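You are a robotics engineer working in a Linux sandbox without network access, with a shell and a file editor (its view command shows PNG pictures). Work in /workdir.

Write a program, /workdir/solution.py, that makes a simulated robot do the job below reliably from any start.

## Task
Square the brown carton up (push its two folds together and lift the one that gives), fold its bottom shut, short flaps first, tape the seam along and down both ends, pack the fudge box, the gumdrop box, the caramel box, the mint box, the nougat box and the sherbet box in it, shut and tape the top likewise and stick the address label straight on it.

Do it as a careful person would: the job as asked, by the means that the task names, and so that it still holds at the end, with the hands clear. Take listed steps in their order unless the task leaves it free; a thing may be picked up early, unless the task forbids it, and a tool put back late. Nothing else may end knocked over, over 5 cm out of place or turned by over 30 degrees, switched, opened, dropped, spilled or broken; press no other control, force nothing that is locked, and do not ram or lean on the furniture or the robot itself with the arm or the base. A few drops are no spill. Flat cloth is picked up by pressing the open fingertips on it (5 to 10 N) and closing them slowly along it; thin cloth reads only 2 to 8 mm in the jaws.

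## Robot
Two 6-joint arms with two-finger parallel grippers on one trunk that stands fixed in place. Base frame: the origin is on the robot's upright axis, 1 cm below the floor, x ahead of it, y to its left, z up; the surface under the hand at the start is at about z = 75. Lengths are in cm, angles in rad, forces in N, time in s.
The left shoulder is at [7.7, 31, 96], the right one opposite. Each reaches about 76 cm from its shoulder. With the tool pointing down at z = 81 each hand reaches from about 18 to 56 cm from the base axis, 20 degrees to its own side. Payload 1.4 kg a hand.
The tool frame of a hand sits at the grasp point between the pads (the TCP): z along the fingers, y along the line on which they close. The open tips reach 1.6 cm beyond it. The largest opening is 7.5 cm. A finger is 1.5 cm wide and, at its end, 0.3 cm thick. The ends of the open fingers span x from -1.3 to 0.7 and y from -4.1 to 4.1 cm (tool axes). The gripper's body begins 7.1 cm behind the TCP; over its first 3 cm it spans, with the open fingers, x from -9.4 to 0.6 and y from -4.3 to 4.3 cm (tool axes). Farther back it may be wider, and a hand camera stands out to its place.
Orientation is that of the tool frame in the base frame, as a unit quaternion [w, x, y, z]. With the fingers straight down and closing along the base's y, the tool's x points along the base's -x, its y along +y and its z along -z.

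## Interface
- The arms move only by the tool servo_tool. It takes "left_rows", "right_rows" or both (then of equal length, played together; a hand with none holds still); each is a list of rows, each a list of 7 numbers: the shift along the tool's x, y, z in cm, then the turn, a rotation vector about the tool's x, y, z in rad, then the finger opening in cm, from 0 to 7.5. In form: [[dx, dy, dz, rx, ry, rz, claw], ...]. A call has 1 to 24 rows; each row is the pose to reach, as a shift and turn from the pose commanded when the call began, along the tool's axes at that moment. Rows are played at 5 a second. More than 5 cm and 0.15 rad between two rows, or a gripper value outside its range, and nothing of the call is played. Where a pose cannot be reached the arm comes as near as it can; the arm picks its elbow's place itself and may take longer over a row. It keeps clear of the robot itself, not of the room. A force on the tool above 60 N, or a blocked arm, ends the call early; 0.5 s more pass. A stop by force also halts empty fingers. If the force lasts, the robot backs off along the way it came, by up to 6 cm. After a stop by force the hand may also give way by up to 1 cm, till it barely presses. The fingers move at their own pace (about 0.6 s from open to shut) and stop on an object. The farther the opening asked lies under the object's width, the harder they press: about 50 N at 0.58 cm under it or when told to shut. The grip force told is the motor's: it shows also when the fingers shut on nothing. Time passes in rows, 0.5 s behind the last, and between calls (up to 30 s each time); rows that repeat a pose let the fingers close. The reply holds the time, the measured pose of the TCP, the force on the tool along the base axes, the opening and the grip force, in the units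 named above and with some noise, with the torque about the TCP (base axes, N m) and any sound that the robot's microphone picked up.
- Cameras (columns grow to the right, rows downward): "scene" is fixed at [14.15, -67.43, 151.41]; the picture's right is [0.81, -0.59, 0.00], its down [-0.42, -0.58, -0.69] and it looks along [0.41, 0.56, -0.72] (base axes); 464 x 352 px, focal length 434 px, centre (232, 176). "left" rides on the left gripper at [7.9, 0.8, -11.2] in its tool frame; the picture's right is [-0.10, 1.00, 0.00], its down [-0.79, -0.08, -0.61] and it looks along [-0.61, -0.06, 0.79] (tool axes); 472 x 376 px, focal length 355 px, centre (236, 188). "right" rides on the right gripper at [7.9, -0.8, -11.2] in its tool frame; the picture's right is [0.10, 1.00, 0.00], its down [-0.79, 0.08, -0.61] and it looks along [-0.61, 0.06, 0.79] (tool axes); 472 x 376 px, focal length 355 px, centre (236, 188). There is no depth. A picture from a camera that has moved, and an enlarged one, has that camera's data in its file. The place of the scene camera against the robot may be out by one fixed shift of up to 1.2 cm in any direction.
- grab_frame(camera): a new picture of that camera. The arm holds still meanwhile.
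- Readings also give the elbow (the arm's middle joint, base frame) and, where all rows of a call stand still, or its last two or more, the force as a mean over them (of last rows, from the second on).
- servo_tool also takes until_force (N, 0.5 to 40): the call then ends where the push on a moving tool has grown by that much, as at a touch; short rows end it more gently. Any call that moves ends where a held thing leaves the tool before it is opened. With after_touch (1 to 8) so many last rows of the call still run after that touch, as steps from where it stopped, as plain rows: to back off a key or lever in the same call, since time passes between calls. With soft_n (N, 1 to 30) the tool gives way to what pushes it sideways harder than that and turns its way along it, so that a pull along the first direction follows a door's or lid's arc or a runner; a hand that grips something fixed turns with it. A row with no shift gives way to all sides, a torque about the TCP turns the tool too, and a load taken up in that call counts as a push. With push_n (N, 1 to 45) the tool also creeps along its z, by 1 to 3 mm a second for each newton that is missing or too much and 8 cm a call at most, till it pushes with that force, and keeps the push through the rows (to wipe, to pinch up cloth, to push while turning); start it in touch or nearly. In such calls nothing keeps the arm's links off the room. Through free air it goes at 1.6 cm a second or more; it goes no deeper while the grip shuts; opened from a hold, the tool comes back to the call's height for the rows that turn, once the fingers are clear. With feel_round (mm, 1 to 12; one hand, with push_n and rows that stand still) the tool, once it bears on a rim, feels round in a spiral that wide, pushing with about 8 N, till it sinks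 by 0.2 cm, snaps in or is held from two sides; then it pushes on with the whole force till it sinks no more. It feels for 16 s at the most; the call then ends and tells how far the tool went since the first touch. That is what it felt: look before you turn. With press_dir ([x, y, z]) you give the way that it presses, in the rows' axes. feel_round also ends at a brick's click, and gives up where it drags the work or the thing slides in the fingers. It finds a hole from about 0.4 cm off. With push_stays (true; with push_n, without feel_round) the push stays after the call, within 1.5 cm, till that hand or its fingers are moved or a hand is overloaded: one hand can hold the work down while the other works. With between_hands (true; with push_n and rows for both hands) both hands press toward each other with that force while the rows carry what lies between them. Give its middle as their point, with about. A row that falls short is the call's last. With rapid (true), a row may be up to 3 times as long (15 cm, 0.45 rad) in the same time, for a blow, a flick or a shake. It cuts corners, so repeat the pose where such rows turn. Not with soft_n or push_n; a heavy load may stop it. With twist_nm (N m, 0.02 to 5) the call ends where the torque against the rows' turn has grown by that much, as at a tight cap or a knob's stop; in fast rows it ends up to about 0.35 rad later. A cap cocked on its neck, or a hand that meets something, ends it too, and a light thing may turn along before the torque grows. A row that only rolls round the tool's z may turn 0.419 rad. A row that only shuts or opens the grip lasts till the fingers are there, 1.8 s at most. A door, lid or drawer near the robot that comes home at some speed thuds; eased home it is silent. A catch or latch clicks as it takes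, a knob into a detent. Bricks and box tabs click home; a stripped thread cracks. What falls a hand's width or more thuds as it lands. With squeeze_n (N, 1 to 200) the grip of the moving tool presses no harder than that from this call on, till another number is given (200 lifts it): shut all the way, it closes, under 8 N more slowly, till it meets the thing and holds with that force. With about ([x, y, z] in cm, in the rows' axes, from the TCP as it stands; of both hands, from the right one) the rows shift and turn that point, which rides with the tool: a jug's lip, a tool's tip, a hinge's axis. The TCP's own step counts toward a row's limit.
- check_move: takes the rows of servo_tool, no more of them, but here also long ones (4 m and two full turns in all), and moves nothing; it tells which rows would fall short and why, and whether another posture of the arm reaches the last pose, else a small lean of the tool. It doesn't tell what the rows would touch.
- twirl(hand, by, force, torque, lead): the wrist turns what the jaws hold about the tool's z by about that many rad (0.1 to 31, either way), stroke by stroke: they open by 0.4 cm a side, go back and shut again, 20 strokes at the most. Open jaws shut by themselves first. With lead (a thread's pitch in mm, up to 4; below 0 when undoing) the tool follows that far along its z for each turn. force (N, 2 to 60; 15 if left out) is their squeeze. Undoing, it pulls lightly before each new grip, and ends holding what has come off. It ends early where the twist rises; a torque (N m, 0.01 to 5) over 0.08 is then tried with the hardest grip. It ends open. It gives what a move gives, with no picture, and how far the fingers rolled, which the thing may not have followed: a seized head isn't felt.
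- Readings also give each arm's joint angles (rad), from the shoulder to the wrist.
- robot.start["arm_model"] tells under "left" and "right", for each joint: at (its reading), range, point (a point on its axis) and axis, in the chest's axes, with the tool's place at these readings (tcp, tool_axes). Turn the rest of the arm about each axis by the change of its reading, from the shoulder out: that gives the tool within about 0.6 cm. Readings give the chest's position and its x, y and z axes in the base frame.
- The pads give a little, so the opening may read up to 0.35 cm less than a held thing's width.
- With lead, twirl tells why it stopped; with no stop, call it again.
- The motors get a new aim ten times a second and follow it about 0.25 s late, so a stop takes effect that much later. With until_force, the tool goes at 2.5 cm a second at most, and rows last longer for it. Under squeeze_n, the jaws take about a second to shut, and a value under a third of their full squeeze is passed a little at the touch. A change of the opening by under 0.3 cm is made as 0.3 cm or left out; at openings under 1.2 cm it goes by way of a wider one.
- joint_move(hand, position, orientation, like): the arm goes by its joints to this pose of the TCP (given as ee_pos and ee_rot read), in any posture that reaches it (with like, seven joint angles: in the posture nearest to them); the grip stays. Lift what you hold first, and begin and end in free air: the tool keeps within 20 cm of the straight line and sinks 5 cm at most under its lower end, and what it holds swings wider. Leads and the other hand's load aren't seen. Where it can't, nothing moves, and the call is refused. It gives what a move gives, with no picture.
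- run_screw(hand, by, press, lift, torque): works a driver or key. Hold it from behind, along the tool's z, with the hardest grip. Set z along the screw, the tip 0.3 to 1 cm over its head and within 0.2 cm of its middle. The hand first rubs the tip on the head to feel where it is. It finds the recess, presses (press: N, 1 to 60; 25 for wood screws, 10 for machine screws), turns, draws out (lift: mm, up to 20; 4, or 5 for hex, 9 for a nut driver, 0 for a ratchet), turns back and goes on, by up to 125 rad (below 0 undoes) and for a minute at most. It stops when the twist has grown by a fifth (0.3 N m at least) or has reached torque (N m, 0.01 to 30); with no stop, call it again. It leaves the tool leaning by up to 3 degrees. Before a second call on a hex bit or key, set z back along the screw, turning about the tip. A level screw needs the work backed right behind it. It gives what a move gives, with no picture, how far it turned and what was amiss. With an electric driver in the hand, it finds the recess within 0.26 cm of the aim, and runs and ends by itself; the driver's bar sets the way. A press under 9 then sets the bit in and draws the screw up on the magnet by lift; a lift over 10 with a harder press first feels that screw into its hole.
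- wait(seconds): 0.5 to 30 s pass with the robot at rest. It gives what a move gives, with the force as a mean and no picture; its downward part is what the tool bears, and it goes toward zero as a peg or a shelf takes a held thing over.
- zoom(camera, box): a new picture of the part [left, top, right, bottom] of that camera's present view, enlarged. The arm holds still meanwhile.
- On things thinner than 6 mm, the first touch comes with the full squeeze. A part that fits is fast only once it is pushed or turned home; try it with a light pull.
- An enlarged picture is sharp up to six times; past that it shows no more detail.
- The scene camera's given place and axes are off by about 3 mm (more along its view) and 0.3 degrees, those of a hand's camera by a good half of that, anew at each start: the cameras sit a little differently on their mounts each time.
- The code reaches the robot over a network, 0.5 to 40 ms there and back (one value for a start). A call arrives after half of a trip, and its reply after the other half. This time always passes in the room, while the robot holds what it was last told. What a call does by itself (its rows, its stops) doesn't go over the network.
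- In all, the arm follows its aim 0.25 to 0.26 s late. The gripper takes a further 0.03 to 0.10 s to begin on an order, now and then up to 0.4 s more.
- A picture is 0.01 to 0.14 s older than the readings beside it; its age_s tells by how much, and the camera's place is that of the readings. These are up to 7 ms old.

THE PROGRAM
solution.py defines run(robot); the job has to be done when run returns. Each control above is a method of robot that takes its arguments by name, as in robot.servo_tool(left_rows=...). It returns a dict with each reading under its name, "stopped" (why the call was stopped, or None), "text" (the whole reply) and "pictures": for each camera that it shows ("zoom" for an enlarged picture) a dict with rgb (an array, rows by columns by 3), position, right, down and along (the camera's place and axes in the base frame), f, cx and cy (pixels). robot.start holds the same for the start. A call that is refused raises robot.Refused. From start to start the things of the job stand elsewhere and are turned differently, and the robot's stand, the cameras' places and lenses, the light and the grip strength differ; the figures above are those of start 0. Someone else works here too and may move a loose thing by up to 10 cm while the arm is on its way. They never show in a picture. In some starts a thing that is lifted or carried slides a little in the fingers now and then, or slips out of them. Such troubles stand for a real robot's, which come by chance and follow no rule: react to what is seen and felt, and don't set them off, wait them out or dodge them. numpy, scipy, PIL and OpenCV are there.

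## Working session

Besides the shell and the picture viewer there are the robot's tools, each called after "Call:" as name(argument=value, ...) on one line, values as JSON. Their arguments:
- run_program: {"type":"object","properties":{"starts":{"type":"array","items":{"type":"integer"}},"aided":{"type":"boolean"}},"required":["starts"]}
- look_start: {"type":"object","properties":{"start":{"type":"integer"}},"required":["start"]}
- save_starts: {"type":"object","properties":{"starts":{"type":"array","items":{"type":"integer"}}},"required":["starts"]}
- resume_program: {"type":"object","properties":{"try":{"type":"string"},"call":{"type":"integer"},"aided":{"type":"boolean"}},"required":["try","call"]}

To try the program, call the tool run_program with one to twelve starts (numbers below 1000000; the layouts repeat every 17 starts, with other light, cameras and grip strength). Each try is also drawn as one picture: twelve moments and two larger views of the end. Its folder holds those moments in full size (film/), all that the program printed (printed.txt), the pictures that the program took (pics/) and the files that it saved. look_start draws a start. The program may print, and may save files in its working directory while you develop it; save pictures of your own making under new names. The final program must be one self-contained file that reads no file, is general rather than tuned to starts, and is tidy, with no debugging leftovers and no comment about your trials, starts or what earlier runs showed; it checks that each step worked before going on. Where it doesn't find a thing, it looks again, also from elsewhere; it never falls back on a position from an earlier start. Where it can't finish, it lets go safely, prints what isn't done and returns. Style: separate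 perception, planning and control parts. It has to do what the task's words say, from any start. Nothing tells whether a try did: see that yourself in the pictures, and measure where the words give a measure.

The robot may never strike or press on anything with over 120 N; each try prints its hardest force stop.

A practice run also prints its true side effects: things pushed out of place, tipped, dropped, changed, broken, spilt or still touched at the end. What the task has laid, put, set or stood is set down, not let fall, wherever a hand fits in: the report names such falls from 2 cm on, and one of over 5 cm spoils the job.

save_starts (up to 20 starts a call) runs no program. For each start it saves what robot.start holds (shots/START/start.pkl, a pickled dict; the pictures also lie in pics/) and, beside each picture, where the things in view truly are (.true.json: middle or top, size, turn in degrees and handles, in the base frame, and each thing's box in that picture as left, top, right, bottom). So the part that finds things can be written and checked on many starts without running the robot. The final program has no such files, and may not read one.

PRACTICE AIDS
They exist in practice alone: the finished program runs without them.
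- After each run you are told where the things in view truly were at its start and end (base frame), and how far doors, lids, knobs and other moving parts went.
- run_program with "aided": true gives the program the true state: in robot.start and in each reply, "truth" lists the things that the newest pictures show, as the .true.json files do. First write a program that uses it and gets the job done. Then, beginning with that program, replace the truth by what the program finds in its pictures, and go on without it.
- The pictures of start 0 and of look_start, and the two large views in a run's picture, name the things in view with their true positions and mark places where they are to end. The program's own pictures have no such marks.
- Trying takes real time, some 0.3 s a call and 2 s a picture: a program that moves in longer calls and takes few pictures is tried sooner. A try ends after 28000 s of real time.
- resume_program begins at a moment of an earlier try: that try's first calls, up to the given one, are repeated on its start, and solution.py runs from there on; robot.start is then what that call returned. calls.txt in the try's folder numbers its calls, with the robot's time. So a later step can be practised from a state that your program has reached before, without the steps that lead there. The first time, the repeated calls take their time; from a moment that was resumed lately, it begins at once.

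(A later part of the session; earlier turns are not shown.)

Call:
run_program(starts=[173,188,198,194,202,203,204,205,206,208,209,212], aided=true)

```text
start 173: the program ran to its end; ended at 2144 s after 1217 calls; force stops 0; side effects: none; picture: runs/123_start173/film.png
truly, at the start (base frame, cm): brown carton middle [49.7, 18.0, 75.0], turned -86.0 degrees; fudge box middle [40.7, 34.8, 76.5], turned 86.0 degrees; brown carton inside top [45.2, 17.6, 83.7], turned -86.0 degrees; gumdrop box middle [27.9, 14.9, 76.2], turned -171.0 degrees; caramel box middle [46.1, 46.8, 76.4], turned -153.0 degrees; mint box middle [56.2, 37.7, 75.9], turned 46.0 degrees; nougat box middle [30.0, 36.3, 76.2], turned -84.0 degrees; sherbet box middle [57.1, 48.2, 76.3], turned -173.0 degrees; address label middle [69.7, -22.1, 82.3], turned -104.0 degrees; brown carton back bottom flap middle [41.6, 0.3, 76.0], turned to 0.0 degrees (shut 90.0, open 0.0); brown carton right bottom flap middle [42.2, -3.1, 75.3], turned to -0.0 degrees (shut 90.0, open 0.0); brown carton left bottom flap middle [40.4, 20.8, 75.7], turned to 0.0 degrees (shut 90.0, open 0.0); brown carton front bottom flap middle [40.3, 17.3, 75.0], turned to 0.0 degrees (shut 90.0, open 0.0); brown carton back wall middle [50.9, 1.0, 76.0], turned to 178.0 degrees (shut 90.0, open 0.0); brown carton left wall middle [49.4, 21.5, 75.7], turned to 2.0 degrees (shut 90.0, open 0.0); brown carton left top flap middle [58.4, 22.1, 75.7], turned to 0.0 degrees (shut 90.0, open 0.0)
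truly, at the end (base frame, cm): brown carton middle [48.9, -3.5, 80.0], turned -51.0 degrees; address label middle [45.1, -7.0, 85.3], turned -142.0 degrees
truly, parts that move: brown carton back bottom flap turns from 90 (shut) to 0 (open) degrees: 0 at the start, -24.4 to 90.4 on the way, 90 at the end; brown carton right bottom flap turns from 90 (shut) to 0 (open) degrees: -0 at the start, -0.1 to 154.3 on the way, 89.7 at the end; brown carton left bottom flap turns from 90 (shut) to 0 (open) degrees: 0 at the start, -0.4 to 159.9 on the way, 89.7 at the end; brown carton front bottom flap turns from 90 (shut) to 0 (open) degrees: 0 at the start, -3 to 90.4 on the way, 90 at the end; brown carton back wall turns from 90 (shut) to 0 (open) degrees: 178 at the start, 45 to 178 on the way, 91.6 at the end; brown carton left wall turns from 90 (shut) to 0 (open) degrees: 2 at the start, 2 to 134 on the way, 88.4 at the end; brown carton left top flap turns from 90 (shut) to 0 (open) degrees: 0 at the start, -34.6 to 142.3 on the way, 89.9 at the end; brown carton back top flap turns from 90 (shut) to 0 (open) degrees: 0 at the start, -0.9 to 90.3 on the way, 90.1 at the end
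1076 Trying again: there is no way to bring the label onto the carton
END  T(42.4,-8.8,-51) t0 c88 bt90 ft90 lt90 label [0.1 3.5 5.3] -0.6 [85.3, 85.3] gun (array([-0.3,  0.1,  0. ]), 0.0)

start 188: the program ran to its end; ended at 2362 s after 1331 calls; force stops 0; side effects: none; picture: runs/123_start188/film.png
truly, at the start (base frame, cm): fudge box middle [42.2, 34.6, 75.9], turned 44.0 degrees; brown carton inside top [42.1, -3.7, 83.0], turned -95.0 degrees; gumdrop box middle [64.3, 24.8, 75.6], turned 28.0 degrees; caramel box middle [53.7, 21.0, 75.8], turned -161.0 degrees; mint box middle [40.2, 19.8, 75.3], turned 95.0 degrees; nougat box middle [65.6, -2.1, 75.6], turned 171.0 degrees; sherbet box middle [74.4, 9.6, 75.7], turned -69.0 degrees; address label middle [61.4, -41.0, 81.7], turned -95.0 degrees; brown carton back bottom flap middle [35.7, -20.2, 75.3], turned to 0.0 degrees (shut 90.0, open 0.0); brown carton front bottom flap middle [37.2, -3.3, 74.3], turned to 0.0 degrees (shut 90.0, open 0.0); brown carton right bottom flap middle [35.8, -23.7, 74.6], turned to -0.0 degrees (shut 90.0, open 0.0); brown carton left bottom flap middle [37.8, 0.2, 75.0], turned to 0.0 degrees (shut 90.0, open 0.0); brown carton back wall middle [45.0, -21.0, 75.3], turned to 178.0 degrees (shut 90.0, open 0.0); brown carton right wall middle [44.7, -24.5, 74.6], turned to 2.0 degrees (shut 90.0, open 0.0); brown carton left wall middle [46.8, -0.6, 75.0], turned to 2.0 degrees (shut 90.0, open 0.0); brown carton back top flap middle [54.4, -21.8, 75.3], turned to 0.0 degrees (shut 90.0, open 0.0)
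truly, at the end (base frame, cm): brown carton middle [50.0, 0.3, 79.4], turned -37.0 degrees; address label middle [47.3, -3.9, 84.6], turned -127.0 degrees
truly, parts that move: brown carton back bottom flap turns from 90 (shut) to 0 (open) degrees: 0 at the start, 0 to 90.3 on the way, 90 at the end; brown carton front bottom flap turns from 90 (shut) to 0 (open) degrees: 0 at the start, 0 to 90.2 on the way, 90 at the end; brown carton right bottom flap turns from 90 (shut) to 0 (open) degrees: -0 at the start, -0 to 90 on the way, 89.7 at the end; brown carton left bottom flap turns from 90 (shut) to 0 (open) degrees: 0 at the start, 0 to 90 on the way, 89.7 at the end; brown carton back wall turns from 90 (shut) to 0 (open) degrees: 178 at the start, 91.2 to 178 on the way, 91.2 at the end; brown carton right wall turns from 90 (shut) to 0 (open) degrees: 2 at the start, 2 to 88.8 on the way, 88.8 at the end; brown carton left wall turns from 90 (shut) to 0 (open) degrees: 2 at the start, 2 to 88.8 on the way, 88.8 at the end; brown carton back top flap turns from 90 (shut) to 0 (open) degrees: 0 at the start, 0 to 90.3 on the way, 90.1 at the end
END  T(45.5,-6.4,-37) t0 c89 bt90 ft90 lt96 rt90 label [0.3 3.7 5.2] 0.4 [84.6, 84.7] gun (array([0.4, 0.2, 0. ]), 3.0)

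start 198: the program ran to its end; ended at 2358 s after 1334 calls; force stops 0; side effects: none; picture: runs/123_start198/film.png
truly, at the start (base frame, cm): brown carton middle [30.4, -11.6, 74.4], turned -94.0 degrees; fudge box middle [28.5, 24.2, 75.8], turned 90.0 degrees; brown carton inside top [25.9, -11.3, 83.1], turned -94.0 degrees; gumdrop box middle [47.1, 22.3, 75.6], turned -13.0 degrees; caramel box middle [51.7, -19.5, 75.7], turned 85.0 degrees; mint box middle [56.7, 6.0, 75.3], turned -159.0 degrees; nougat box middle [55.8, 17.9, 75.6], turned 116.0 degrees; sherbet box middle [56.7, -3.8, 75.6], turned -142.0 degrees; address label middle [45.9, -48.3, 81.7], turned -94.0 degrees; brown carton back wall middle [29.2, -28.6, 75.4], turned to 178.0 degrees (shut 90.0, open 0.0); brown carton back top flap middle [38.6, -29.2, 75.4], turned to 0.0 degrees (shut 90.0, open 0.0); brown carton front top flap middle [39.7, -12.3, 74.4], turned to 0.0 degrees (shut 90.0, open 0.0); brown carton left wall middle [30.6, -8.1, 75.1], turned to 2.0 degrees (shut 90.0, open 0.0); brown carton back bottom flap middle [19.9, -27.9, 75.4], turned to 0.0 degrees (shut 90.0, open 0.0); brown carton left top flap middle [39.6, -8.7, 75.1], turned to 0.0 degrees (shut 90.0, open 0.0); brown carton left bottom flap middle [21.6, -7.5, 75.1], turned to 0.0 degrees (shut 90.0, open 0.0)
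truly, at the end (base frame, cm): brown carton middle [51.3, -9.1, 79.5], turned -46.0 degrees; address label middle [48.3, -12.8, 84.7], turned 47.0 degrees
truly, parts that move: brown carton back wall turns from 90 (shut) to 0 (open) degrees: 178 at the start, 45 to 178 on the way, 91.3 at the end; brown carton back top flap turns from 90 (shut) to 0 (open) degrees: 0 at the start, -1 to 90.3 on the way, 90.1 at the end; brown carton front top flap turns from 90 (shut) to 0 (open) degrees: 0 at the start, -15.5 to 90.4 on the way, 90.1 at the end; brown carton left wall turns from 90 (shut) to 0 (open) degrees: 2 at the start, 2 to 135 on the way, 88.7 at the end; brown carton back bottom flap turns from 90 (shut) to 0 (open) degrees: 0 at the start, -24 to 90.5 on the way, 90 at the end; brown carton left top flap turns from 90 (shut) to 0 (open) degrees: 0 at the start, -34.6 to 156.8 on the way, 93.7 at the end; brown carton left bottom flap turns from 90 (shut) to 0 (open) degrees: 0 at the start, 0 to 161.2 on the way, 89.7 at the end; brown carton right bottom flap turns from 90 (shut) to 0 (open) degrees: -0 at the start, -0.7 to 156.7 on the way, 89.7 at the end
END  T(45.0,-15.0,-46) t0 c89 bt90 ft90 lt94 label [0.4 4.  5.2] 3.3 [84.7, 84.7] gun (array([ 0.6, -0.3,  0. ]), 1.0)

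start 194: the program ran to its end; ended at 2774 s after 1628 calls; force stops 0; side effects: none; picture: runs/123_start194/film.png
truly, at the start (base frame, cm): brown carton middle [28.9, -15.3, 74.8], turned -89.0 degrees; fudge box middle [22.8, 5.4, 76.4], turned -159.0 degrees; brown carton inside top [24.5, -15.4, 83.5], turned -89.0 degrees; gumdrop box middle [23.9, 26.9, 76.1], turned 160.0 degrees; caramel box middle [33.2, 12.0, 76.3], turned 81.0 degrees; mint box middle [51.0, -12.5, 75.8], turned 180.0 degrees; nougat box middle [58.4, 13.0, 76.1], turned 2.0 degrees; sherbet box middle [39.7, 26.7, 76.2], turned 22.0 degrees; address label middle [49.4, -45.4, 82.2], turned -94.0 degrees; brown carton front top flap middle [38.3, -15.2, 74.8], turned to 0.0 degrees (shut 90.0, open 0.0); brown carton left top flap middle [37.9, -11.7, 75.5], turned to 0.0 degrees (shut 90.0, open 0.0); brown carton left wall middle [28.9, -11.8, 75.5], turned to 2.0 degrees (shut 90.0, open 0.0); brown carton back top flap middle [38.6, -32.2, 75.8], turned to 0.0 degrees (shut 90.0, open 0.0); brown carton back wall middle [29.2, -32.3, 75.8], turned to 178.0 degrees (shut 90.0, open 0.0); brown carton left bottom flap middle [19.9, -12.0, 75.5], turned to 0.0 degrees (shut 90.0, open 0.0); brown carton back bottom flap middle [19.8, -32.5, 75.8], turned to 0.0 degrees (shut 90.0, open 0.0)
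truly, at the end (base frame, cm): brown carton middle [49.1, -8.7, 79.9], turned -45.0 degrees; address label middle [45.5, -12.2, 85.1], turned 45.0 degrees
truly, parts that move: brown carton front top flap turns from 90 (shut) to 0 (open) degrees: 0 at the start, -20.1 to 90.4 on the way, 90.1 at the end; brown carton left top flap turns from 90 (shut) to 0 (open) degrees: 0 at the start, -34.2 to 156.6 on the way, 93.6 at the end; brown carton left wall turns from 90 (shut) to 0 (open) degrees: 2 at the start, 2 to 106.6 on the way, 89.1 at the end; brown carton back top flap turns from 90 (shut) to 0 (open) degrees: 0 at the start, 0 to 90.3 on the way, 90.1 at the end; brown carton back wall turns from 90 (shut) to 0 (open) degrees: 178 at the start, 45 to 178 on the way, 90.9 at the end; brown carton left bottom flap turns from 90 (shut) to 0 (open) degrees: 0 at the start, 0 to 161.6 on the way, 89.7 at the end; brown carton back bottom flap turns from 90 (shut) to 0 (open) degrees: 0 at the start, -18.7 to 90.5 on the way, 90 at the end; brown carton front bottom flap turns from 90 (shut) to 0 (open) degrees: 0 at the start, -4.7 to 90.6 on the way, 90.1 at the end
267 Trying again: a move was cut short (stopped in row 6 (left hand): the held thing left the tool; the commanded pose is now the measured one)
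904 Trying again: the fingers do not meet the gumdrop box
993 Trying again: the fingers do not meet the gumdrop box
END  T(43.4,-14.7,-45) t0 c89 bt90 ft90 lt94 label [-0.2  3.6  5.2] 0.2 [85.1, 85.2] gun (array([1.1, 0.1, 0. ]), -2.0)

start 202: the program ran to its end; ended at 2015 s after 1099 calls; force stops 0; side effects: none; picture: runs/123_start202/film.png
truly, at the start (base frame, cm): brown carton middle [33.2, 3.5, 74.8], turned -82.0 degrees; fudge box middle [32.3, 29.4, 76.3], turned -21.0 degrees; brown carton inside top [28.8, 2.9, 83.4], turned -82.0 degrees; gumdrop box middle [52.6, 30.8, 76.0], turned 96.0 degrees; caramel box middle [68.1, 30.2, 76.2], turned -135.0 degrees; mint box middle [42.2, 23.6, 75.7], turned -89.0 degrees; nougat box middle [39.2, 41.5, 76.0], turned 2.0 degrees; sherbet box middle [62.8, -7.2, 76.1], turned -81.0 degrees; address label middle [59.9, -27.1, 82.1], turned -75.0 degrees; brown carton back wall middle [35.6, -13.3, 75.7], turned to 178.0 degrees (shut 90.0, open 0.0); brown carton back bottom flap middle [26.3, -14.7, 75.7], turned to 0.0 degrees (shut 90.0, open 0.0); brown carton back top flap middle [44.9, -12.0, 75.7], turned to 0.0 degrees (shut 90.0, open 0.0); brown carton front bottom flap middle [23.9, 2.2, 74.8], turned to 0.0 degrees (shut 90.0, open 0.0); brown carton left wall middle [32.7, 7.0, 75.4], turned to 2.0 degrees (shut 90.0, open 0.0); brown carton left bottom flap middle [23.8, 5.7, 75.4], turned to 0.0 degrees (shut 90.0, open 0.0); brown carton front top flap middle [42.5, 4.8, 74.8], turned to 0.0 degrees (shut 90.0, open 0.0)
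truly, at the end (base frame, cm): brown carton middle [49.9, 5.2, 79.8], turned -38.0 degrees; address label middle [47.6, 1.2, 85.1], turned -128.0 degrees
truly, parts that move: brown carton back wall turns from 90 (shut) to 0 (open) degrees: 178 at the start, 45 to 178 on the way, 90.7 at the end; brown carton back bottom flap turns from 90 (shut) to 0 (open) degrees: 0 at the start, -22.1 to 90.7 on the way, 90 at the end; brown carton back top flap turns from 90 (shut) to 0 (open) degrees: 0 at the start, 0 to 90.3 on the way, 89.9 at the end; brown carton front bottom flap turns from 90 (shut) to 0 (open) degrees: 0 at the start, -3.3 to 90.4 on the way, 90 at the end; brown carton left wall turns from 90 (shut) to 0 (open) degrees: 2 at the start, 2 to 109 on the way, 89.3 at the end; brown carton left bottom flap turns from 90 (shut) to 0 (open) degrees: 0 at the start, -0.2 to 163.2 on the way, 89.7 at the end; brown carton front top flap turns from 90 (shut) to 0 (open) degrees: 0 at the start, -20.5 to 90.4 on the way, 90 at the end; brown carton left top flap turns from 90 (shut) to 0 (open) degrees: 0 at the start, -34.5 to 157.1 on the way, 93.9 at the end
END  T(44.2,-1.9,-37) t0 c89 bt90 ft90 lt94 rt90 label [0.5 4.1 5.3] -0.5 [85.1, 85.1] gun (array([0.1, 0.2, 0. ]), 1.0)

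start 203: the program ran to its end; ended at 2305 s after 1272 calls; force stops 0; side effects: none; picture: runs/123_start203/film.png
truly, at the start (base frame, cm): brown carton middle [40.2, -1.2, 73.9], turned -80.0 degrees; fudge box middle [34.8, 20.0, 75.5], turned -2.0 degrees; brown carton inside top [35.8, -1.9, 82.6], turned -80.0 degrees; gumdrop box middle [50.8, 34.1, 75.2], turned -110.0 degrees; caramel box middle [60.0, 11.3, 75.4], turned -106.0 degrees; mint box middle [45.3, 17.8, 74.9], turned -117.0 degrees; nougat box middle [57.4, 23.6, 75.2], turned -157.0 degrees; sherbet box middle [64.0, -6.2, 75.3], turned 159.0 degrees; address label middle [65.3, -45.4, 81.3], turned -66.0 degrees; brown carton front bottom flap middle [31.0, -2.8, 73.9], turned to 0.0 degrees (shut 90.0, open 0.0); brown carton back bottom flap middle [33.9, -19.5, 74.9], turned to 0.0 degrees (shut 90.0, open 0.0); brown carton left bottom flap middle [30.8, 0.8, 74.6], turned to 0.0 degrees (shut 90.0, open 0.0); brown carton back wall middle [43.1, -17.9, 74.9], turned to 178.0 degrees (shut 90.0, open 0.0); brown carton right bottom flap middle [34.8, -22.9, 74.2], turned to -0.0 degrees (shut 90.0, open 0.0); brown carton left wall middle [39.6, 2.3, 74.6], turned to 2.0 degrees (shut 90.0, open 0.0); brown carton front top flap middle [49.5, 0.4, 73.9], turned to 0.0 degrees (shut 90.0, open 0.0)
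truly, at the end (base frame, cm): brown carton middle [51.1, -0.5, 79.0], turned -40.0 degrees; address label middle [43.8, -11.0, 84.2], turned 51.0 degrees
truly, parts that move: brown carton front bottom flap turns from 90 (shut) to 0 (open) degrees: 0 at the start, -4.6 to 90.4 on the way, 90 at the end; brown carton back bottom flap turns from 90 (shut) to 0 (open) degrees: 0 at the start, -18.1 to 90.5 on the way, 90 at the end; brown carton left bottom flap turns from 90 (shut) to 0 (open) degrees: 0 at the start, -0.7 to 161.7 on the way, 89.7 at the end; brown carton back wall turns from 90 (shut) to 0 (open) degrees: 178 at the start, 45 to 178 on the way, 91.2 at the end; brown carton right bottom flap turns from 90 (shut) to 0 (open) degrees: -0 at the start, -0.1 to 159.2 on the way, 89.7 at the end; brown carton left wall turns from 90 (shut) to 0 (open) degrees: 2 at the start, 2 to 107.9 on the way, 88.8 at the end; brown carton front top flap turns from 90 (shut) to 0 (open) degrees: 0 at the start, -18.2 to 90.4 on the way, 89.6 at the end; brown carton left top flap turns from 90 (shut) to 0 (open) degrees: 0 at the start, -34.1 to 156.8 on the way, 93.7 at the end
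END  T(45.9,-6.9,-40) t0 c89 bt90 ft90 lt94 label [ 0.9 -4.1  5.2] 0.7 [84.2, 84.3] gun (array([0.4, 0. , 0. ]), 2.0)

start 204: the program ran to its end; ended at 2441 s after 1365 calls; force stops 0; side effects: none; picture: runs/123_start204/film.png
truly, at the start (base frame, cm): brown carton middle [47.1, -13.5, 75.1], turned -98.0 degrees; fudge box middle [38.7, 12.8, 76.7], turned -3.0 degrees; brown carton inside top [42.6, -12.9, 83.8], turned -98.0 degrees; gumdrop box middle [43.8, 29.8, 76.4], turned -14.0 degrees; caramel box middle [67.9, 15.6, 76.6], turned -75.0 degrees; mint box middle [53.1, 19.8, 76.1], turned 42.0 degrees; nougat box middle [74.0, -3.4, 76.4], turned -162.0 degrees; sherbet box middle [66.1, 30.1, 76.5], turned 49.0 degrees; address label middle [63.0, -40.9, 82.5], turned -94.0 degrees; brown carton front bottom flap middle [37.8, -12.2, 75.1], turned to 0.0 degrees (shut 90.0, open 0.0); brown carton left bottom flap middle [38.6, -8.8, 75.8], turned to 0.0 degrees (shut 90.0, open 0.0); brown carton back bottom flap middle [35.5, -29.1, 76.1], turned to 0.0 degrees (shut 90.0, open 0.0); brown carton left wall middle [47.5, -10.0, 75.8], turned to 2.0 degrees (shut 90.0, open 0.0); brown carton back wall middle [44.8, -30.3, 76.1], turned to 178.0 degrees (shut 90.0, open 0.0); brown carton left top flap middle [56.4, -11.2, 75.8], turned to 0.0 degrees (shut 90.0, open 0.0); brown carton front top flap middle [56.4, -14.7, 75.1], turned to 0.0 degrees (shut 90.0, open 0.0)
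truly, at the end (base frame, cm): brown carton middle [50.7, -0.7, 80.2], turned -34.0 degrees; address label middle [43.0, -10.9, 85.4], turned 57.0 degrees
truly, parts that move: brown carton front bottom flap turns from 90 (shut) to 0 (open) degrees: 0 at the start, -22.5 to 90.4 on the way, 90 at the end; brown carton left bottom flap turns from 90 (shut) to 0 (open) degrees: 0 at the start, -1.1 to 158.5 on the way, 89.7 at the end; brown carton back bottom flap turns from 90 (shut) to 0 (open) degrees: 0 at the start, -19.4 to 90.6 on the way, 90 at the end; brown carton left wall turns from 90 (shut) to 0 (open) degrees: 2 at the start, 2 to 108.6 on the way, 88.9 at the end; brown carton back wall turns from 90 (shut) to 0 (open) degrees: 178 at the start, 45 to 178 on the way, 91.1 at the end; brown carton left top flap turns from 90 (shut) to 0 (open) degrees: 0 at the start, -34.7 to 157.4 on the way, 94.2 at the end; brown carton front top flap turns from 90 (shut) to 0 (open) degrees: 0 at the start, -15.3 to 90.4 on the way, 89.6 at the end; brown carton back top flap turns from 90 (shut) to 0 (open) degrees: 0 at the start, -0.1 to 90.3 on the way, 90.3 at the end
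END  T(46.2,-7.7,-34) t0 c89 bt90 ft90 lt94 label [-0.7 -4.   5.2] 1.3 [85.4, 85.5] gun (array([0.5, 0.1, 0. ]), 0.0)

start 205: the program ran to its end; ended at 2265 s after 1258 calls; force stops 0; side effects: none; picture: runs/123_start205/film.png
truly, at the start (base frame, cm): brown carton middle [46.5, -4.1, 74.3], turned -95.0 degrees; fudge box middle [42.2, 34.6, 75.9], turned 44.0 degrees; brown carton inside top [42.1, -3.7, 83.0], turned -95.0 degrees; gumdrop box middle [64.2, 24.8, 75.6], turned 28.0 degrees; caramel box middle [53.7, 21.0, 75.8], turned -161.0 degrees; mint box middle [40.2, 19.9, 75.3], turned 95.0 degrees; nougat box middle [65.6, -2.1, 75.6], turned 171.0 degrees; sherbet box middle [74.4, 9.6, 75.7], turned -69.0 degrees; address label middle [61.4, -41.0, 81.7], turned -95.0 degrees; brown carton front bottom flap middle [37.2, -3.3, 74.3], turned to 0.0 degrees (shut 90.0, open 0.0); brown carton left bottom flap middle [37.8, 0.2, 75.0], turned to 0.0 degrees (shut 90.0, open 0.0); brown carton back bottom flap middle [35.7, -20.2, 75.3], turned to 0.0 degrees (shut 90.0, open 0.0); brown carton right bottom flap middle [35.8, -23.7, 74.6], turned to -0.0 degrees (shut 90.0, open 0.0); brown carton left wall middle [46.8, -0.6, 75.0], turned to 2.0 degrees (shut 90.0, open 0.0); brown carton back wall middle [45.0, -21.0, 75.3], turned to 178.0 degrees (shut 90.0, open 0.0); brown carton right wall middle [44.7, -24.5, 74.6], turned to 2.0 degrees (shut 90.0, open 0.0)
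truly, at the end (base frame, cm): brown carton middle [51.2, 0.5, 79.4], turned -38.0 degrees; address label middle [43.6, -9.1, 84.7], turned 53.0 degrees
truly, parts that move: brown carton front bottom flap turns from 90 (shut) to 0 (open) degrees: 0 at the start, -3.7 to 90.5 on the way, 90 at the end; brown carton left bottom flap turns from 90 (shut) to 0 (open) degrees: 0 at the start, -0.5 to 162.5 on the way, 89.7 at the end; brown carton back bottom flap turns from 90 (shut) to 0 (open) degrees: 0 at the start, -21 to 90.6 on the way, 90 at the end; brown carton right bottom flap turns from 90 (shut) to 0 (open) degrees: -0 at the start, -0.1 to 158.7 on the way, 89.7 at the end; brown carton left wall turns from 90 (shut) to 0 (open) degrees: 2 at the start, 2 to 113.4 on the way, 88.8 at the end; brown carton back wall turns from 90 (shut) to 0 (open) degrees: 178 at the start, 45 to 178 on the way, 91.2 at the end; brown carton right wall turns from 90 (shut) to 0 (open) degrees: 2 at the start, 2 to 135 on the way, 88.8 at the end; brown carton left top flap turns from 90 (shut) to 0 (open) degrees: 0 at the start, -33.9 to 156.8 on the way, 94.1 at the end
681 Trying again: the fudge box has been moved
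END  T(46.8,-6.0,-37) t0 c89 bt90 ft90 lt94 rt90 label [-0.3 -3.6  5.3] 0.6 [84.6, 84.7] gun (array([-0.2,  0.5,  0. ]), 3.0)

start 206: the program ran to its end; ended at 572 s after 393 calls; force stops 0; side effects: none; picture: runs/123_start206/film.png
truly, at the start (base frame, cm): brown carton middle [34.9, -5.5, 74.8], turned -104.0 degrees; fudge box middle [19.7, 23.2, 76.3], turned -119.0 degrees; brown carton inside top [30.6, -4.4, 83.5], turned -104.0 degrees; gumdrop box middle [36.8, 18.5, 76.0], turned 158.0 degrees; caramel box middle [48.8, 10.9, 76.2], turned -96.0 degrees; mint box middle [46.9, 25.0, 75.7], turned -162.0 degrees; nougat box middle [25.4, 38.9, 76.0], turned -77.0 degrees; sherbet box middle [44.4, 35.3, 76.1], turned 137.0 degrees; address label middle [54.3, -30.1, 82.1], turned -94.0 degrees; brown carton left wall middle [35.8, -2.1, 75.5], turned to 2.0 degrees (shut 90.0, open 0.0); brown carton front bottom flap middle [25.8, -3.2, 74.8], turned to 0.0 degrees (shut 90.0, open 0.0); brown carton back wall middle [30.8, -21.9, 75.8], turned to 178.0 degrees (shut 90.0, open 0.0); brown carton left bottom flap middle [27.0, 0.1, 75.5], turned to 0.0 degrees (shut 90.0, open 0.0); brown carton back bottom flap middle [21.7, -19.7, 75.8], turned to 0.0 degrees (shut 90.0, open 0.0); brown carton front top flap middle [44.0, -7.8, 74.8], turned to 0.0 degrees (shut 90.0, open 0.0); brown carton left top flap middle [44.5, -4.3, 75.5], turned to 0.0 degrees (shut 90.0, open 0.0)
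truly, at the end (base frame, cm): brown carton middle [38.2, 11.3, 74.8], turned -86.0 degrees; fudge box middle [47.2, 49.3, 76.3], turned -64.0 degrees; gumdrop box middle [33.9, 49.2, 76.0], turned 124.0 degrees; caramel box middle [47.5, 31.5, 76.2], turned -87.0 degrees; nougat box middle [25.4, 38.9, 76.0], turned -77.0 degrees; sherbet box middle [50.0, 40.3, 76.1], turned 104.0 degrees; address label middle [54.3, -30.1, 82.1], turned -94.0 degrees; brown carton back bottom flap middle [28.8, 11.7, 92.1], turned to 0.0 degrees (shut 90.0, open 0.0); brown carton back wall middle [38.1, 12.4, 92.1], turned to 86.5 degrees (shut 90.0, open 0.0); brown carton left bottom flap middle [28.3, 23.3, 83.5], turned to 0.0 degrees (shut 90.0, open 0.0); brown carton left wall middle [37.3, 24.0, 83.5], turned to 93.5 degrees (shut 90.0, open 0.0); brown carton back top flap middle [47.5, 13.0, 92.1], turned to 0.0 degrees (shut 90.0, open 0.0); brown carton right bottom flap middle [30.1, -1.0, 83.5], turned to -0.0 degrees (shut 90.0, open 0.0); brown carton left top flap middle [46.2, 24.6, 83.5], turned to 0.1 degrees (shut 90.0, open 0.0); brown carton right wall middle [39.1, -0.3, 83.5], turned to 93.5 degrees (shut 90.0, open 0.0); brown carton front bottom flap middle [28.8, 10.6, 74.8], turned to 0.8 degrees (shut 90.0, open 0.0)
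truly, parts that move: brown carton left wall turns from 90 (shut) to 0 (open) degrees: 2 at the start, 2 to 135 on the way, 93.5 at the end; brown carton front bottom flap turns from 90 (shut) to 0 (open) degrees: 0 at the start, 0 to 0.8 on the way, 0.8 at the end; brown carton back wall turns from 90 (shut) to 0 (open) degrees: 178 at the start, 45 to 178 on the way, 86.5 at the end; brown carton left bottom flap turns from 90 (shut) to 0 (open) degrees: 0 at the start, 0 to 0 on the way, 0 at the end; brown carton back bottom flap turns from 90 (shut) to 0 (open) degrees: 0 at the start, 0 to 0 on the way, 0 at the end; brown carton front top flap turns from 90 (shut) to 0 (open) degrees: 0 at the start, 0 to 0.5 on the way, 0.5 at the end; brown carton left top flap turns from 90 (shut) to 0 (open) degrees: 0 at the start, 0 to 0.1 on the way, 0.1 at the end; brown carton back top flap turns from 90 (shut) to 0 (open) degrees: 0 at the start, 0 to 0 on the way, 0 at the end
357 Trying again: the left arm fell short of its goal
370 Trying again: a goal is out of the left arm's reach
382 Trying again: a goal is out of the left arm's reach
FAILED stand it bottom up 392 Trouble("a goal is out of the left arm's reach") travel:2132 < g:3648 < tip_upright:2931 < <lambda>:2941 < attempt:2795

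start 208: the program ran to its end; ended at 2381 s after 1349 calls; force stops 0; side effects: none; picture: runs/123_start208/film.png
truly, at the start (base frame, cm): brown carton middle [40.3, -9.7, 74.9], turned -92.0 degrees; fudge box middle [31.1, 8.1, 76.5], turned 19.0 degrees; brown carton inside top [35.8, -9.5, 83.5], turned -92.0 degrees; gumdrop box middle [43.0, 9.1, 76.1], turned -100.0 degrees; caramel box middle [63.5, -10.9, 76.4], turned -90.0 degrees; mint box middle [44.9, 27.9, 75.8], turned -153.0 degrees; nougat box middle [60.0, 2.7, 76.1], turned 16.0 degrees; sherbet box middle [55.2, 23.7, 76.3], turned 161.0 degrees; address label middle [56.9, -45.9, 82.2], turned -92.0 degrees; brown carton front bottom flap middle [30.9, -9.3, 74.9], turned to 0.0 degrees (shut 90.0, open 0.0); brown carton left bottom flap middle [31.4, -5.8, 75.6], turned to 0.0 degrees (shut 90.0, open 0.0); brown carton back bottom flap middle [30.2, -26.3, 75.8], turned to 0.0 degrees (shut 90.0, open 0.0); brown carton left wall middle [40.4, -6.2, 75.6], turned to 2.0 degrees (shut 90.0, open 0.0); brown carton back wall middle [39.6, -26.7, 75.8], turned to 178.0 degrees (shut 90.0, open 0.0); brown carton right bottom flap middle [30.5, -29.8, 75.2], turned to -0.0 degrees (shut 90.0, open 0.0); brown carton right wall middle [39.5, -30.2, 75.2], turned to 2.0 degrees (shut 90.0, open 0.0)
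truly, at the end (base frame, cm): brown carton middle [49.9, -0.6, 79.9], turned -41.0 degrees; address label middle [41.7, -10.4, 85.2], turned 52.0 degrees
truly, parts that move: brown carton front bottom flap turns from 90 (shut) to 0 (open) degrees: 0 at the start, -21.4 to 90.5 on the way, 90 at the end; brown carton left bottom flap turns from 90 (shut) to 0 (open) degrees: 0 at the start, -1 to 158.8 on the way, 89.7 at the end; brown carton back bottom flap turns from 90 (shut) to 0 (open) degrees: 0 at the start, -23.2 to 90.5 on the way, 90 at the end; brown carton left wall turns from 90 (shut) to 0 (open) degrees: 2 at the start, 2 to 107.6 on the way, 88.9 at the end; brown carton back wall turns from 90 (shut) to 0 (open) degrees: 178 at the start, 45 to 178 on the way, 91.1 at the end; brown carton right bottom flap turns from 90 (shut) to 0 (open) degrees: -0 at the start, -0.1 to 160.4 on the way, 89.7 at the end; brown carton right wall turns from 90 (shut) to 0 (open) degrees: 2 at the start, 2 to 135 on the way, 88.9 at the end; brown carton left top flap turns from 90 (shut) to 0 (open) degrees: 0 at the start, -33.7 to 160 on the way, 96 at the end
211 Trying again: the nougat box has been moved
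END  T(44.0,-7.3,-42) t0 c89 bt90 ft90 lt96 rt90 label [ 0.1 -4.1  5.3] 3.3 [85.1, 85.2] gun (array([0.6, 0. , 0. ]), 3.0)

start 209: the program ran to its end; ended at 2105 s after 1182 calls; force stops 0; side effects: none; picture: runs/123_start209/film.png
truly, at the start (base frame, cm): brown carton middle [40.7, -2.2, 73.2], turned -99.0 degrees; fudge box middle [30.1, 22.3, 74.8], turned -6.0 degrees; brown carton inside top [36.3, -1.5, 81.9], turned -99.0 degrees; gumdrop box middle [50.8, 30.2, 74.5], turned 107.0 degrees; caramel box middle [59.4, 40.3, 74.7], turned -50.0 degrees; mint box middle [41.8, 18.7, 74.2], turned 125.0 degrees; nougat box middle [55.7, 12.1, 74.5], turned -103.0 degrees; sherbet box middle [64.6, 26.7, 74.6], turned -10.0 degrees; address label middle [59.1, -38.4, 80.5], turned -84.0 degrees; brown carton front bottom flap middle [31.4, -0.7, 73.2], turned to 0.0 degrees (shut 90.0, open 0.0); brown carton left bottom flap middle [32.4, 2.7, 73.9], turned to 0.0 degrees (shut 90.0, open 0.0); brown carton back bottom flap middle [28.7, -17.4, 74.2], turned to 0.0 degrees (shut 90.0, open 0.0); brown carton left wall middle [41.2, 1.3, 73.9], turned to 2.0 degrees (shut 90.0, open 0.0); brown carton back wall middle [37.9, -19.0, 74.2], turned to 178.0 degrees (shut 90.0, open 0.0); brown carton front top flap middle [49.9, -3.7, 73.2], turned to 0.0 degrees (shut 90.0, open 0.0); brown carton left top flap middle [50.1, -0.2, 73.9], turned to 0.0 degrees (shut 90.0, open 0.0)
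truly, at the end (base frame, cm): brown carton middle [51.0, 1.1, 78.3], turned -32.0 degrees; address label middle [43.9, -10.0, 83.5], turned 57.0 degrees
truly, parts that move: brown carton front bottom flap turns from 90 (shut) to 0 (open) degrees: 0 at the start, -2.6 to 90.4 on the way, 90 at the end; brown carton left bottom flap turns from 90 (shut) to 0 (open) degrees: 0 at the start, -0.5 to 158.4 on the way, 89.7 at the end; brown carton back bottom flap turns from 90 (shut) to 0 (open) degrees: 0 at the start, -25.6 to 90.5 on the way, 90 at the end; brown carton left wall turns from 90 (shut) to 0 (open) degrees: 2 at the start, 2 to 133.9 on the way, 89.2 at the end; brown carton back wall turns from 90 (shut) to 0 (open) degrees: 178 at the start, 45 to 178 on the way, 90.8 at the end; brown carton front top flap turns from 90 (shut) to 0 (open) degrees: 0 at the start, -24.6 to 90.3 on the way, 89.6 at the end; brown carton left top flap turns from 90 (shut) to 0 (open) degrees: 0 at the start, -34.2 to 135.3 on the way, 89.7 at the end; brown carton right bottom flap turns from 90 (shut) to 0 (open) degrees: -0 at the start, -0.2 to 157.9 on the way, 89.7 at the end
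END  T(46.4,-5.6,-32) t0 c89 bt90 ft90 lt90 label [-0.2 -4.5  5.2] -0.7 [83.5, 83.6] gun (array([0.1, 0. , 0. ]), 0.0)

start 212: the program ran to its end; ended at 2568 s after 1526 calls; force stops 0; side effects: none; picture: runs/123_start212/film.png
truly, at the start (base frame, cm): brown carton middle [37.6, -18.5, 75.0], turned -105.0 degrees; fudge box middle [23.4, 3.3, 76.7], turned 134.0 degrees; brown carton inside top [33.3, -17.4, 83.7], turned -105.0 degrees; gumdrop box middle [29.7, 22.9, 76.4], turned -74.0 degrees; caramel box middle [46.5, 6.9, 76.6], turned 166.0 degrees; mint box middle [59.2, -0.8, 76.0], turned 99.0 degrees; nougat box middle [60.5, -10.2, 76.4], turned -6.0 degrees; sherbet box middle [32.9, 12.5, 76.5], turned 89.0 degrees; address label middle [58.2, -50.6, 82.4], turned -132.0 degrees; brown carton back wall middle [33.1, -34.9, 76.0], turned to 178.0 degrees (shut 90.0, open 0.0); brown carton back top flap middle [42.2, -37.4, 76.0], turned to 0.0 degrees (shut 90.0, open 0.0); brown carton back bottom flap middle [24.1, -32.5, 76.0], turned to 0.0 degrees (shut 90.0, open 0.0); brown carton left wall middle [38.5, -15.1, 75.7], turned to 2.0 degrees (shut 90.0, open 0.0); brown carton front top flap middle [46.6, -21.0, 75.0], turned to 0.0 degrees (shut 90.0, open 0.0); brown carton front bottom flap middle [28.5, -16.1, 75.0], turned to 0.0 degrees (shut 90.0, open 0.0); brown carton left top flap middle [47.2, -17.5, 75.7], turned to 0.0 degrees (shut 90.0, open 0.0)
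truly, at the end (base frame, cm): brown carton middle [48.8, 0.2, 80.1], turned -41.0 degrees; address label middle [46.0, -3.7, 85.3], turned -131.0 degrees
truly, parts that move: brown carton back wall turns from 90 (shut) to 0 (open) degrees: 178 at the start, 45 to 178 on the way, 91.3 at the end; brown carton back top flap turns from 90 (shut) to 0 (open) degrees: 0 at the start, 0 to 90.3 on the way, 90 at the end; brown carton back bottom flap turns from 90 (shut) to 0 (open) degrees: 0 at the start, -22.3 to 90.5 on the way, 90 at the end; brown carton left wall turns from 90 (shut) to 0 (open) degrees: 2 at the start, 2 to 130.5 on the way, 88.7 at the end; brown carton front top flap turns from 90 (shut) to 0 (open) degrees: 0 at the start, -22.6 to 90.4 on the way, 90 at the end; brown carton front bottom flap turns from 90 (shut) to 0 (open) degrees: 0 at the start, -20.8 to 90.5 on the way, 90 at the end; brown carton left top flap turns from 90 (shut) to 0 (open) degrees: 0 at the start, -34.6 to 156.6 on the way, 93.7 at the end; brown carton right bottom flap turns from 90 (shut) to 0 (open) degrees: -0 at the start, -0.1 to 160.3 on the way, 89.7 at the end
1024 Trying again: the fingers do not meet the mint box
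END  T(43.3,-6.3,-41) t0 c89 bt90 ft90 lt94 label [0.3 3.9 5.2] 0.1 [85.3, 85.4] gun (array([ 0.5, -0.1,  0. ]), 1.0)
```

```bash
cd /workdir; awk '/^#2/{p=1} p' runs/123_start206/log.txt | cut -c1-230 | tail -50; ./show tip_upright stand_bottom_up plan_pinch 2>&1 | cut -c1-200
```

```text
   301 . slide_flat:17 | l tip -15.1 -0.0 1.6 lag 0.3 -0.0 -0.1 F -2 1 0 g7.5/0 | r tip 18.6 0.4 1.0 lag -3.2 -0.0 0.3 F 10 1 5 g7.5/1
   303 . slide_flat:17 | l tip -32.0 -2.7 1.5 lag 0.9 0.2 0.1 F -3 3 2 g7.5/0 | r tip 0.5 4.9 1.5 lag -3.7 0.2 0.3 F 9 -2 4 g7.5/1
   304 . slide_flat:19 | l tip -18.8 -0.2 5.2 lag -0.1 0.2 0.0 F -0 -1 -2 g7.5/0 | r tip 19.1 -0.1 5.0 lag -0.2 0.1 0.3 F -0 0 -2 g7.5/0
  309 see(38.3,1.5,-91) c2  | T(38.4,1.5,-91) t90 c2 
   313 . unfold:9 | l tip -21.4 0.1 0.2 lag -0.1 -0.1 -0.4 F -5 -0 8 g0.0/46 | r tip 22.1 -0.2 0.3 lag -0.3 0.2 -0.6 F -1 -6 13 g0.0/45
   314 . unfold:11 | l tip -21.3 -0.0 0.2 lag 1.0 -0.6 -0.6 F -8 0 10 g0.0/45 | r tip 21.7 -0.3 0.3 lag -1.8 0.8 -0.4 F 6 -5 9 g0.0/45
   315 . unfold:11 | l tip -21.2 -0.1 0.2 lag 3.1 -1.1 0.3 F -12 -1 9 g0.0/45 | r tip 21.4 -0.2 0.4 lag -5.4 2.0 0.5 F 9 -4 6 g0.0/45
   316 . unfold:15 | l tip -21.2 -0.1 0.2 lag 3.2 -1.1 0.3 F -13 -2 8 g0.0/44 | r tip 19.1 -0.6 8.0 lag -5.4 1.4 0.9 F 10 1 -0 g0.0/45
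   317 . unfold:15 | l tip -21.2 -0.1 0.3 lag 4.2 -1.5 0.9 F -14 -2 7 g0.0/45 | r tip 18.9 -0.4 8.3 lag -7.1 1.4 1.0 F 11 0 2 g0.0/45
   318 . unfold:15 | l tip -21.1 -0.1 0.3 lag 5.2 -1.8 1.4 F -17 -0 10 g0.0/45 | r tip 18.3 -0.3 8.3 lag -8.4 1.5 1.4 F 13 -2 1 g0.0/45
   319 . unfold:15 | l tip -21.0 -0.2 0.3 lag 6.1 -2.1 2.0 F -23 -1 9 g0.0/45 | r tip 17.2 0.1 8.9 lag -9.2 1.1 1.4 F 17 -1 6 g0.0/45
   321 . unfold:20 | l tip -21.4 -0.0 0.2 lag 1.6 -0.9 -0.4 F -6 -3 7 g0.0/45 | r tip 1.4 0.3 14.2 lag -0.9 -0.5 -0.8 F 3 -2 1 g0.0/45
   323 . unfold:22 | r tip 14.3 -0.1 12.4 lag -0.3 0.1 0.1 F -3 1 -1 g0.0/46
   324 . draw_back:4 | l tip -21.6 -1.5 3.7 lag 0.1 0.2 0.2 F -1 1 -2 g0.0/45
   325 . draw_back:4 | r tip 21.0 -0.1 15.8 lag -0.1 -0.0 0.2 F -4 2 -1 g0.0/45
  332 see(38.9,5.1,-87) c46  | T(39.0,5.2,-87) t90 c46 
   335 . overbend:14 | l tip -18.2 -0.1 0.2 lag -0.4 0.0 -0.7 F -4 -2 8 g0.0/43
   337 . insist:3 | r tip 22.2 -0.3 13.3 lag -0.2 0.1 0.1 F 0 -2 2 g5.2/0
   338 . insist:3 | r tip 17.9 -0.2 16.4 lag -0.2 0.1 0.4 F 1 -1 -2 g5.2/0
   339 . insist:3 | r tip 13.2 -0.3 17.9 lag -0.5 0.2 0.4 F 3 -2 0 g5.2/0
   340 . insist:3 | r tip 7.9 -0.2 17.7 lag -0.5 0.1 0.3 F 2 -3 0 g5.2/0
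   341 . insist:3 | r tip 8.4 -0.7 15.2 lag 2.3 -1.5 -4.0 F -1 2 9 g5.3/4
   342 . insist:3 | r tip 11.6 -2.0 10.8 lag 1.4 -0.6 -1.5 F -1 -0 4 g7.5/0
   343 . draw_back:4 | l tip -16.6 -0.3 4.8 lag -0.2 0.2 -0.1 F 1 -0 -2 g0.0/43
   345 . overbend:23 | r tip 2.0 -0.8 11.6 lag 2.6 -1.1 -4.5 F 5 -4 11 g7.5/0
   347 . overbend:26 | r tip 17.2 0.1 18.1 lag -0.3 -0.1 0.2 F -0 0 -1 g7.5/0
  353 see(38.8,12.2,-86) c93  | T(38.9,12.2,-86) t90 c94 
#3 square the car @353 3s
   [356] left hand out of reach, approached as far as the arm can: row 8 (row 8: the arm would meet the robot's body; short by 0.5 cm and 0.087 rad)
Trying again: the left arm fell short of its goal
   358 . let_go:6 | l tip 3.3 -5.0 34.7 lag 3.7 -6.8 -6.5 F -1 -2 -2 g6.0/0
   360 . draw_back:4 | l tip -8.6 -0.2 37.7 lag 8.8 -7.7 0.9 F 1 -1 -2 g7.5/0
   361 . let_go:6 | r tip 64.3 -25.6 32.4 lag -0.0 0.0 0.0 F -0 1 1 g7.5/0
   362 . draw_back:4 | r tip 62.0 -26.7 37.7 lag -0.0 0.1 0.1 F -1 0 -3 g7.5/0
   362 sync left [-7.1 -9.2  0.6]
  368 see(38.9,12.3,-86) c93 F9 | T(38.9,12.2,-86) t90 c94 
Trying again: a goal is out of the left arm's reach
   371 . let_go:6 | l tip -5.6 -10.9 27.1 lag -0.2 -0.0 0.1 F -0 1 1 g6.0/0
   373 . draw_back:4 | l tip -7.9 -11.4 32.4 lag -0.0 0.1 0.2 F 1 -2 -3 g7.5/0
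   374 . let_go:6 | r tip 64.4 -26.1 32.1 lag 0.0 0.3 0.1 F 1 2 2 g7.5/0
   375 . draw_back:4 | r tip 62.2 -27.3 37.3 lag -0.2 0.2 0.2 F -1 -0 -3 g7.5/0
  380 see(38.9,12.3,-86) c93 F10 | T(38.9,12.2,-86) t90 c94 
Trying again: a goal is out of the left arm's reach
   383 . let_go:6 | l tip -7.2 -8.9 28.5 lag 0.0 -0.0 0.2 F 0 0 1 g6.0/0
   385 . draw_back:4 | l tip -9.1 -9.2 32.3 lag -0.1 0.0 0.2 F 2 -3 -2 g7.5/0
   386 . let_go:6 | r tip 64.6 -26.1 32.1 lag -0.1 0.2 0.1 F 1 1 3 g7.5/0
   387 . draw_back:4 | r tip 62.4 -27.3 37.2 lag -0.2 0.2 0.4 F -1 1 -4 g7.5/0
  392 see(38.9,12.2,-86) c93 F6 | T(38.9,12.2,-86) t90 c94 
FAILED stand it bottom up 392 Trouble("a goal is out of the left arm's reach") travel:2132 < g:3648 < tip_upright:2931 < <lambda>:2941 < attempt:2795
   393 end T(38.9,12.2,-86) t90 c94 
# j_job.py
    def tip_upright(self, goal):
        """Take the upper flap that faces the robot, and roll the carton onto its far end."""
        hands, carton = self.hands, self.place.carton
        states = standing_up(carton, goal, 30)
        _, first, *tools, clear = plan_pinch(hands.arm['left'], 'F', states, self.room(carton), 0.03)
        hands.travel('right', ASIDE['right'], self.room())
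        hands.grip(left=6)
        bent, straight = (place_of(state.flap_frame('F') @ shift(z=carton.flap - 1.5)) for state in (states[0][1], carton))
        astride = pose(straight - bent) @ first
        hovers = pose(carton.way(*grid([0, 3, -3], [-5, -4, -3], 0))) @ astride
        hands.travel('left', hovers[np.minimum(hands.arm['left'].solve(hovers)[1], 0.05).argmax()], self.room())
        hands.move(left=[astride, first @ shift(y=2 * np.sign(first[2, 1]))], step=1)
        hands.gap['left'] = 2
        hands.move(left=first, step=0.7)
        hands.pinch('left')
        hands.move(left=tools, step=0.7, turn=0.05)
        self.place.carton = replace(carton.moved_to(goal.frame), lying=False)
        hands.unpinch('left', clear)
# j_job.py
    def stand_bottom_up(self):
        self.shape(lambda carton: not carton.lying, lambda: self.tip_upright(self.spot), x=3, y=3, yaw=8, corner=6, F=8)
# g_plans.py
def plan_pinch(arm, name, states, room, middling=0.004):
    """Poses of a pinch that holds a flap through states of the carton; the first and last are clear of it.

    A state is a pair: a motion of the whole carton, and the carton that it is applied to.
    """
    half = states[0][1].span(name) / 2 - 2.5
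    along, slant, flip, depth = grid(np.linspace(-half, half, 9), np.arange(-80, 81, 8), [0, 180], [1.2, 2.2])
    pinches = [motion @ flap_pinch(carton, name, along, slant, flip, depth) for motion, carton in states]
    rooms = []
    for motion, carton in states:
        blocks = [Block(motion @ block.frame, block.half) for block in carton.blocks()]
        flap = blocks.pop(4 + FLAPS.index(name))
        rooms.append(room.plus(blocks, [flap]))
    comfort, ends = rate_paths(arm, np.stack(pinches, 1), rooms, 0, 0), []
    for end in (0, -1):
        (motion, carton), flap = states[end], rooms[end].grasped[-1]
        below = (pinches[end][:, :3, :3] @ FINGER_BALLS[:, :3].T).swapaxes(1, 2) @ -flap.frame[:3, 2] + FINGER_BALLS[:, 3]
        ends.append(motion @ flap_pinch(carton, name, along, slant, flip, -1.2 - below.max(1)))
        comfort = np.minimum(comfort, rate_paths(arm, np.stack([ends[-1], pinches[end]], 1), rooms[end], PINCH_GAP, 0) + 0.05)
    best = best_of(comfort - middling * np.abs(along) - 0.001 * np.abs(slant) + 0.06 * depth, 'pinch the flap')
    return np.array([tools[best] for tools in (ends[0], *pinches, ends[1])])
```

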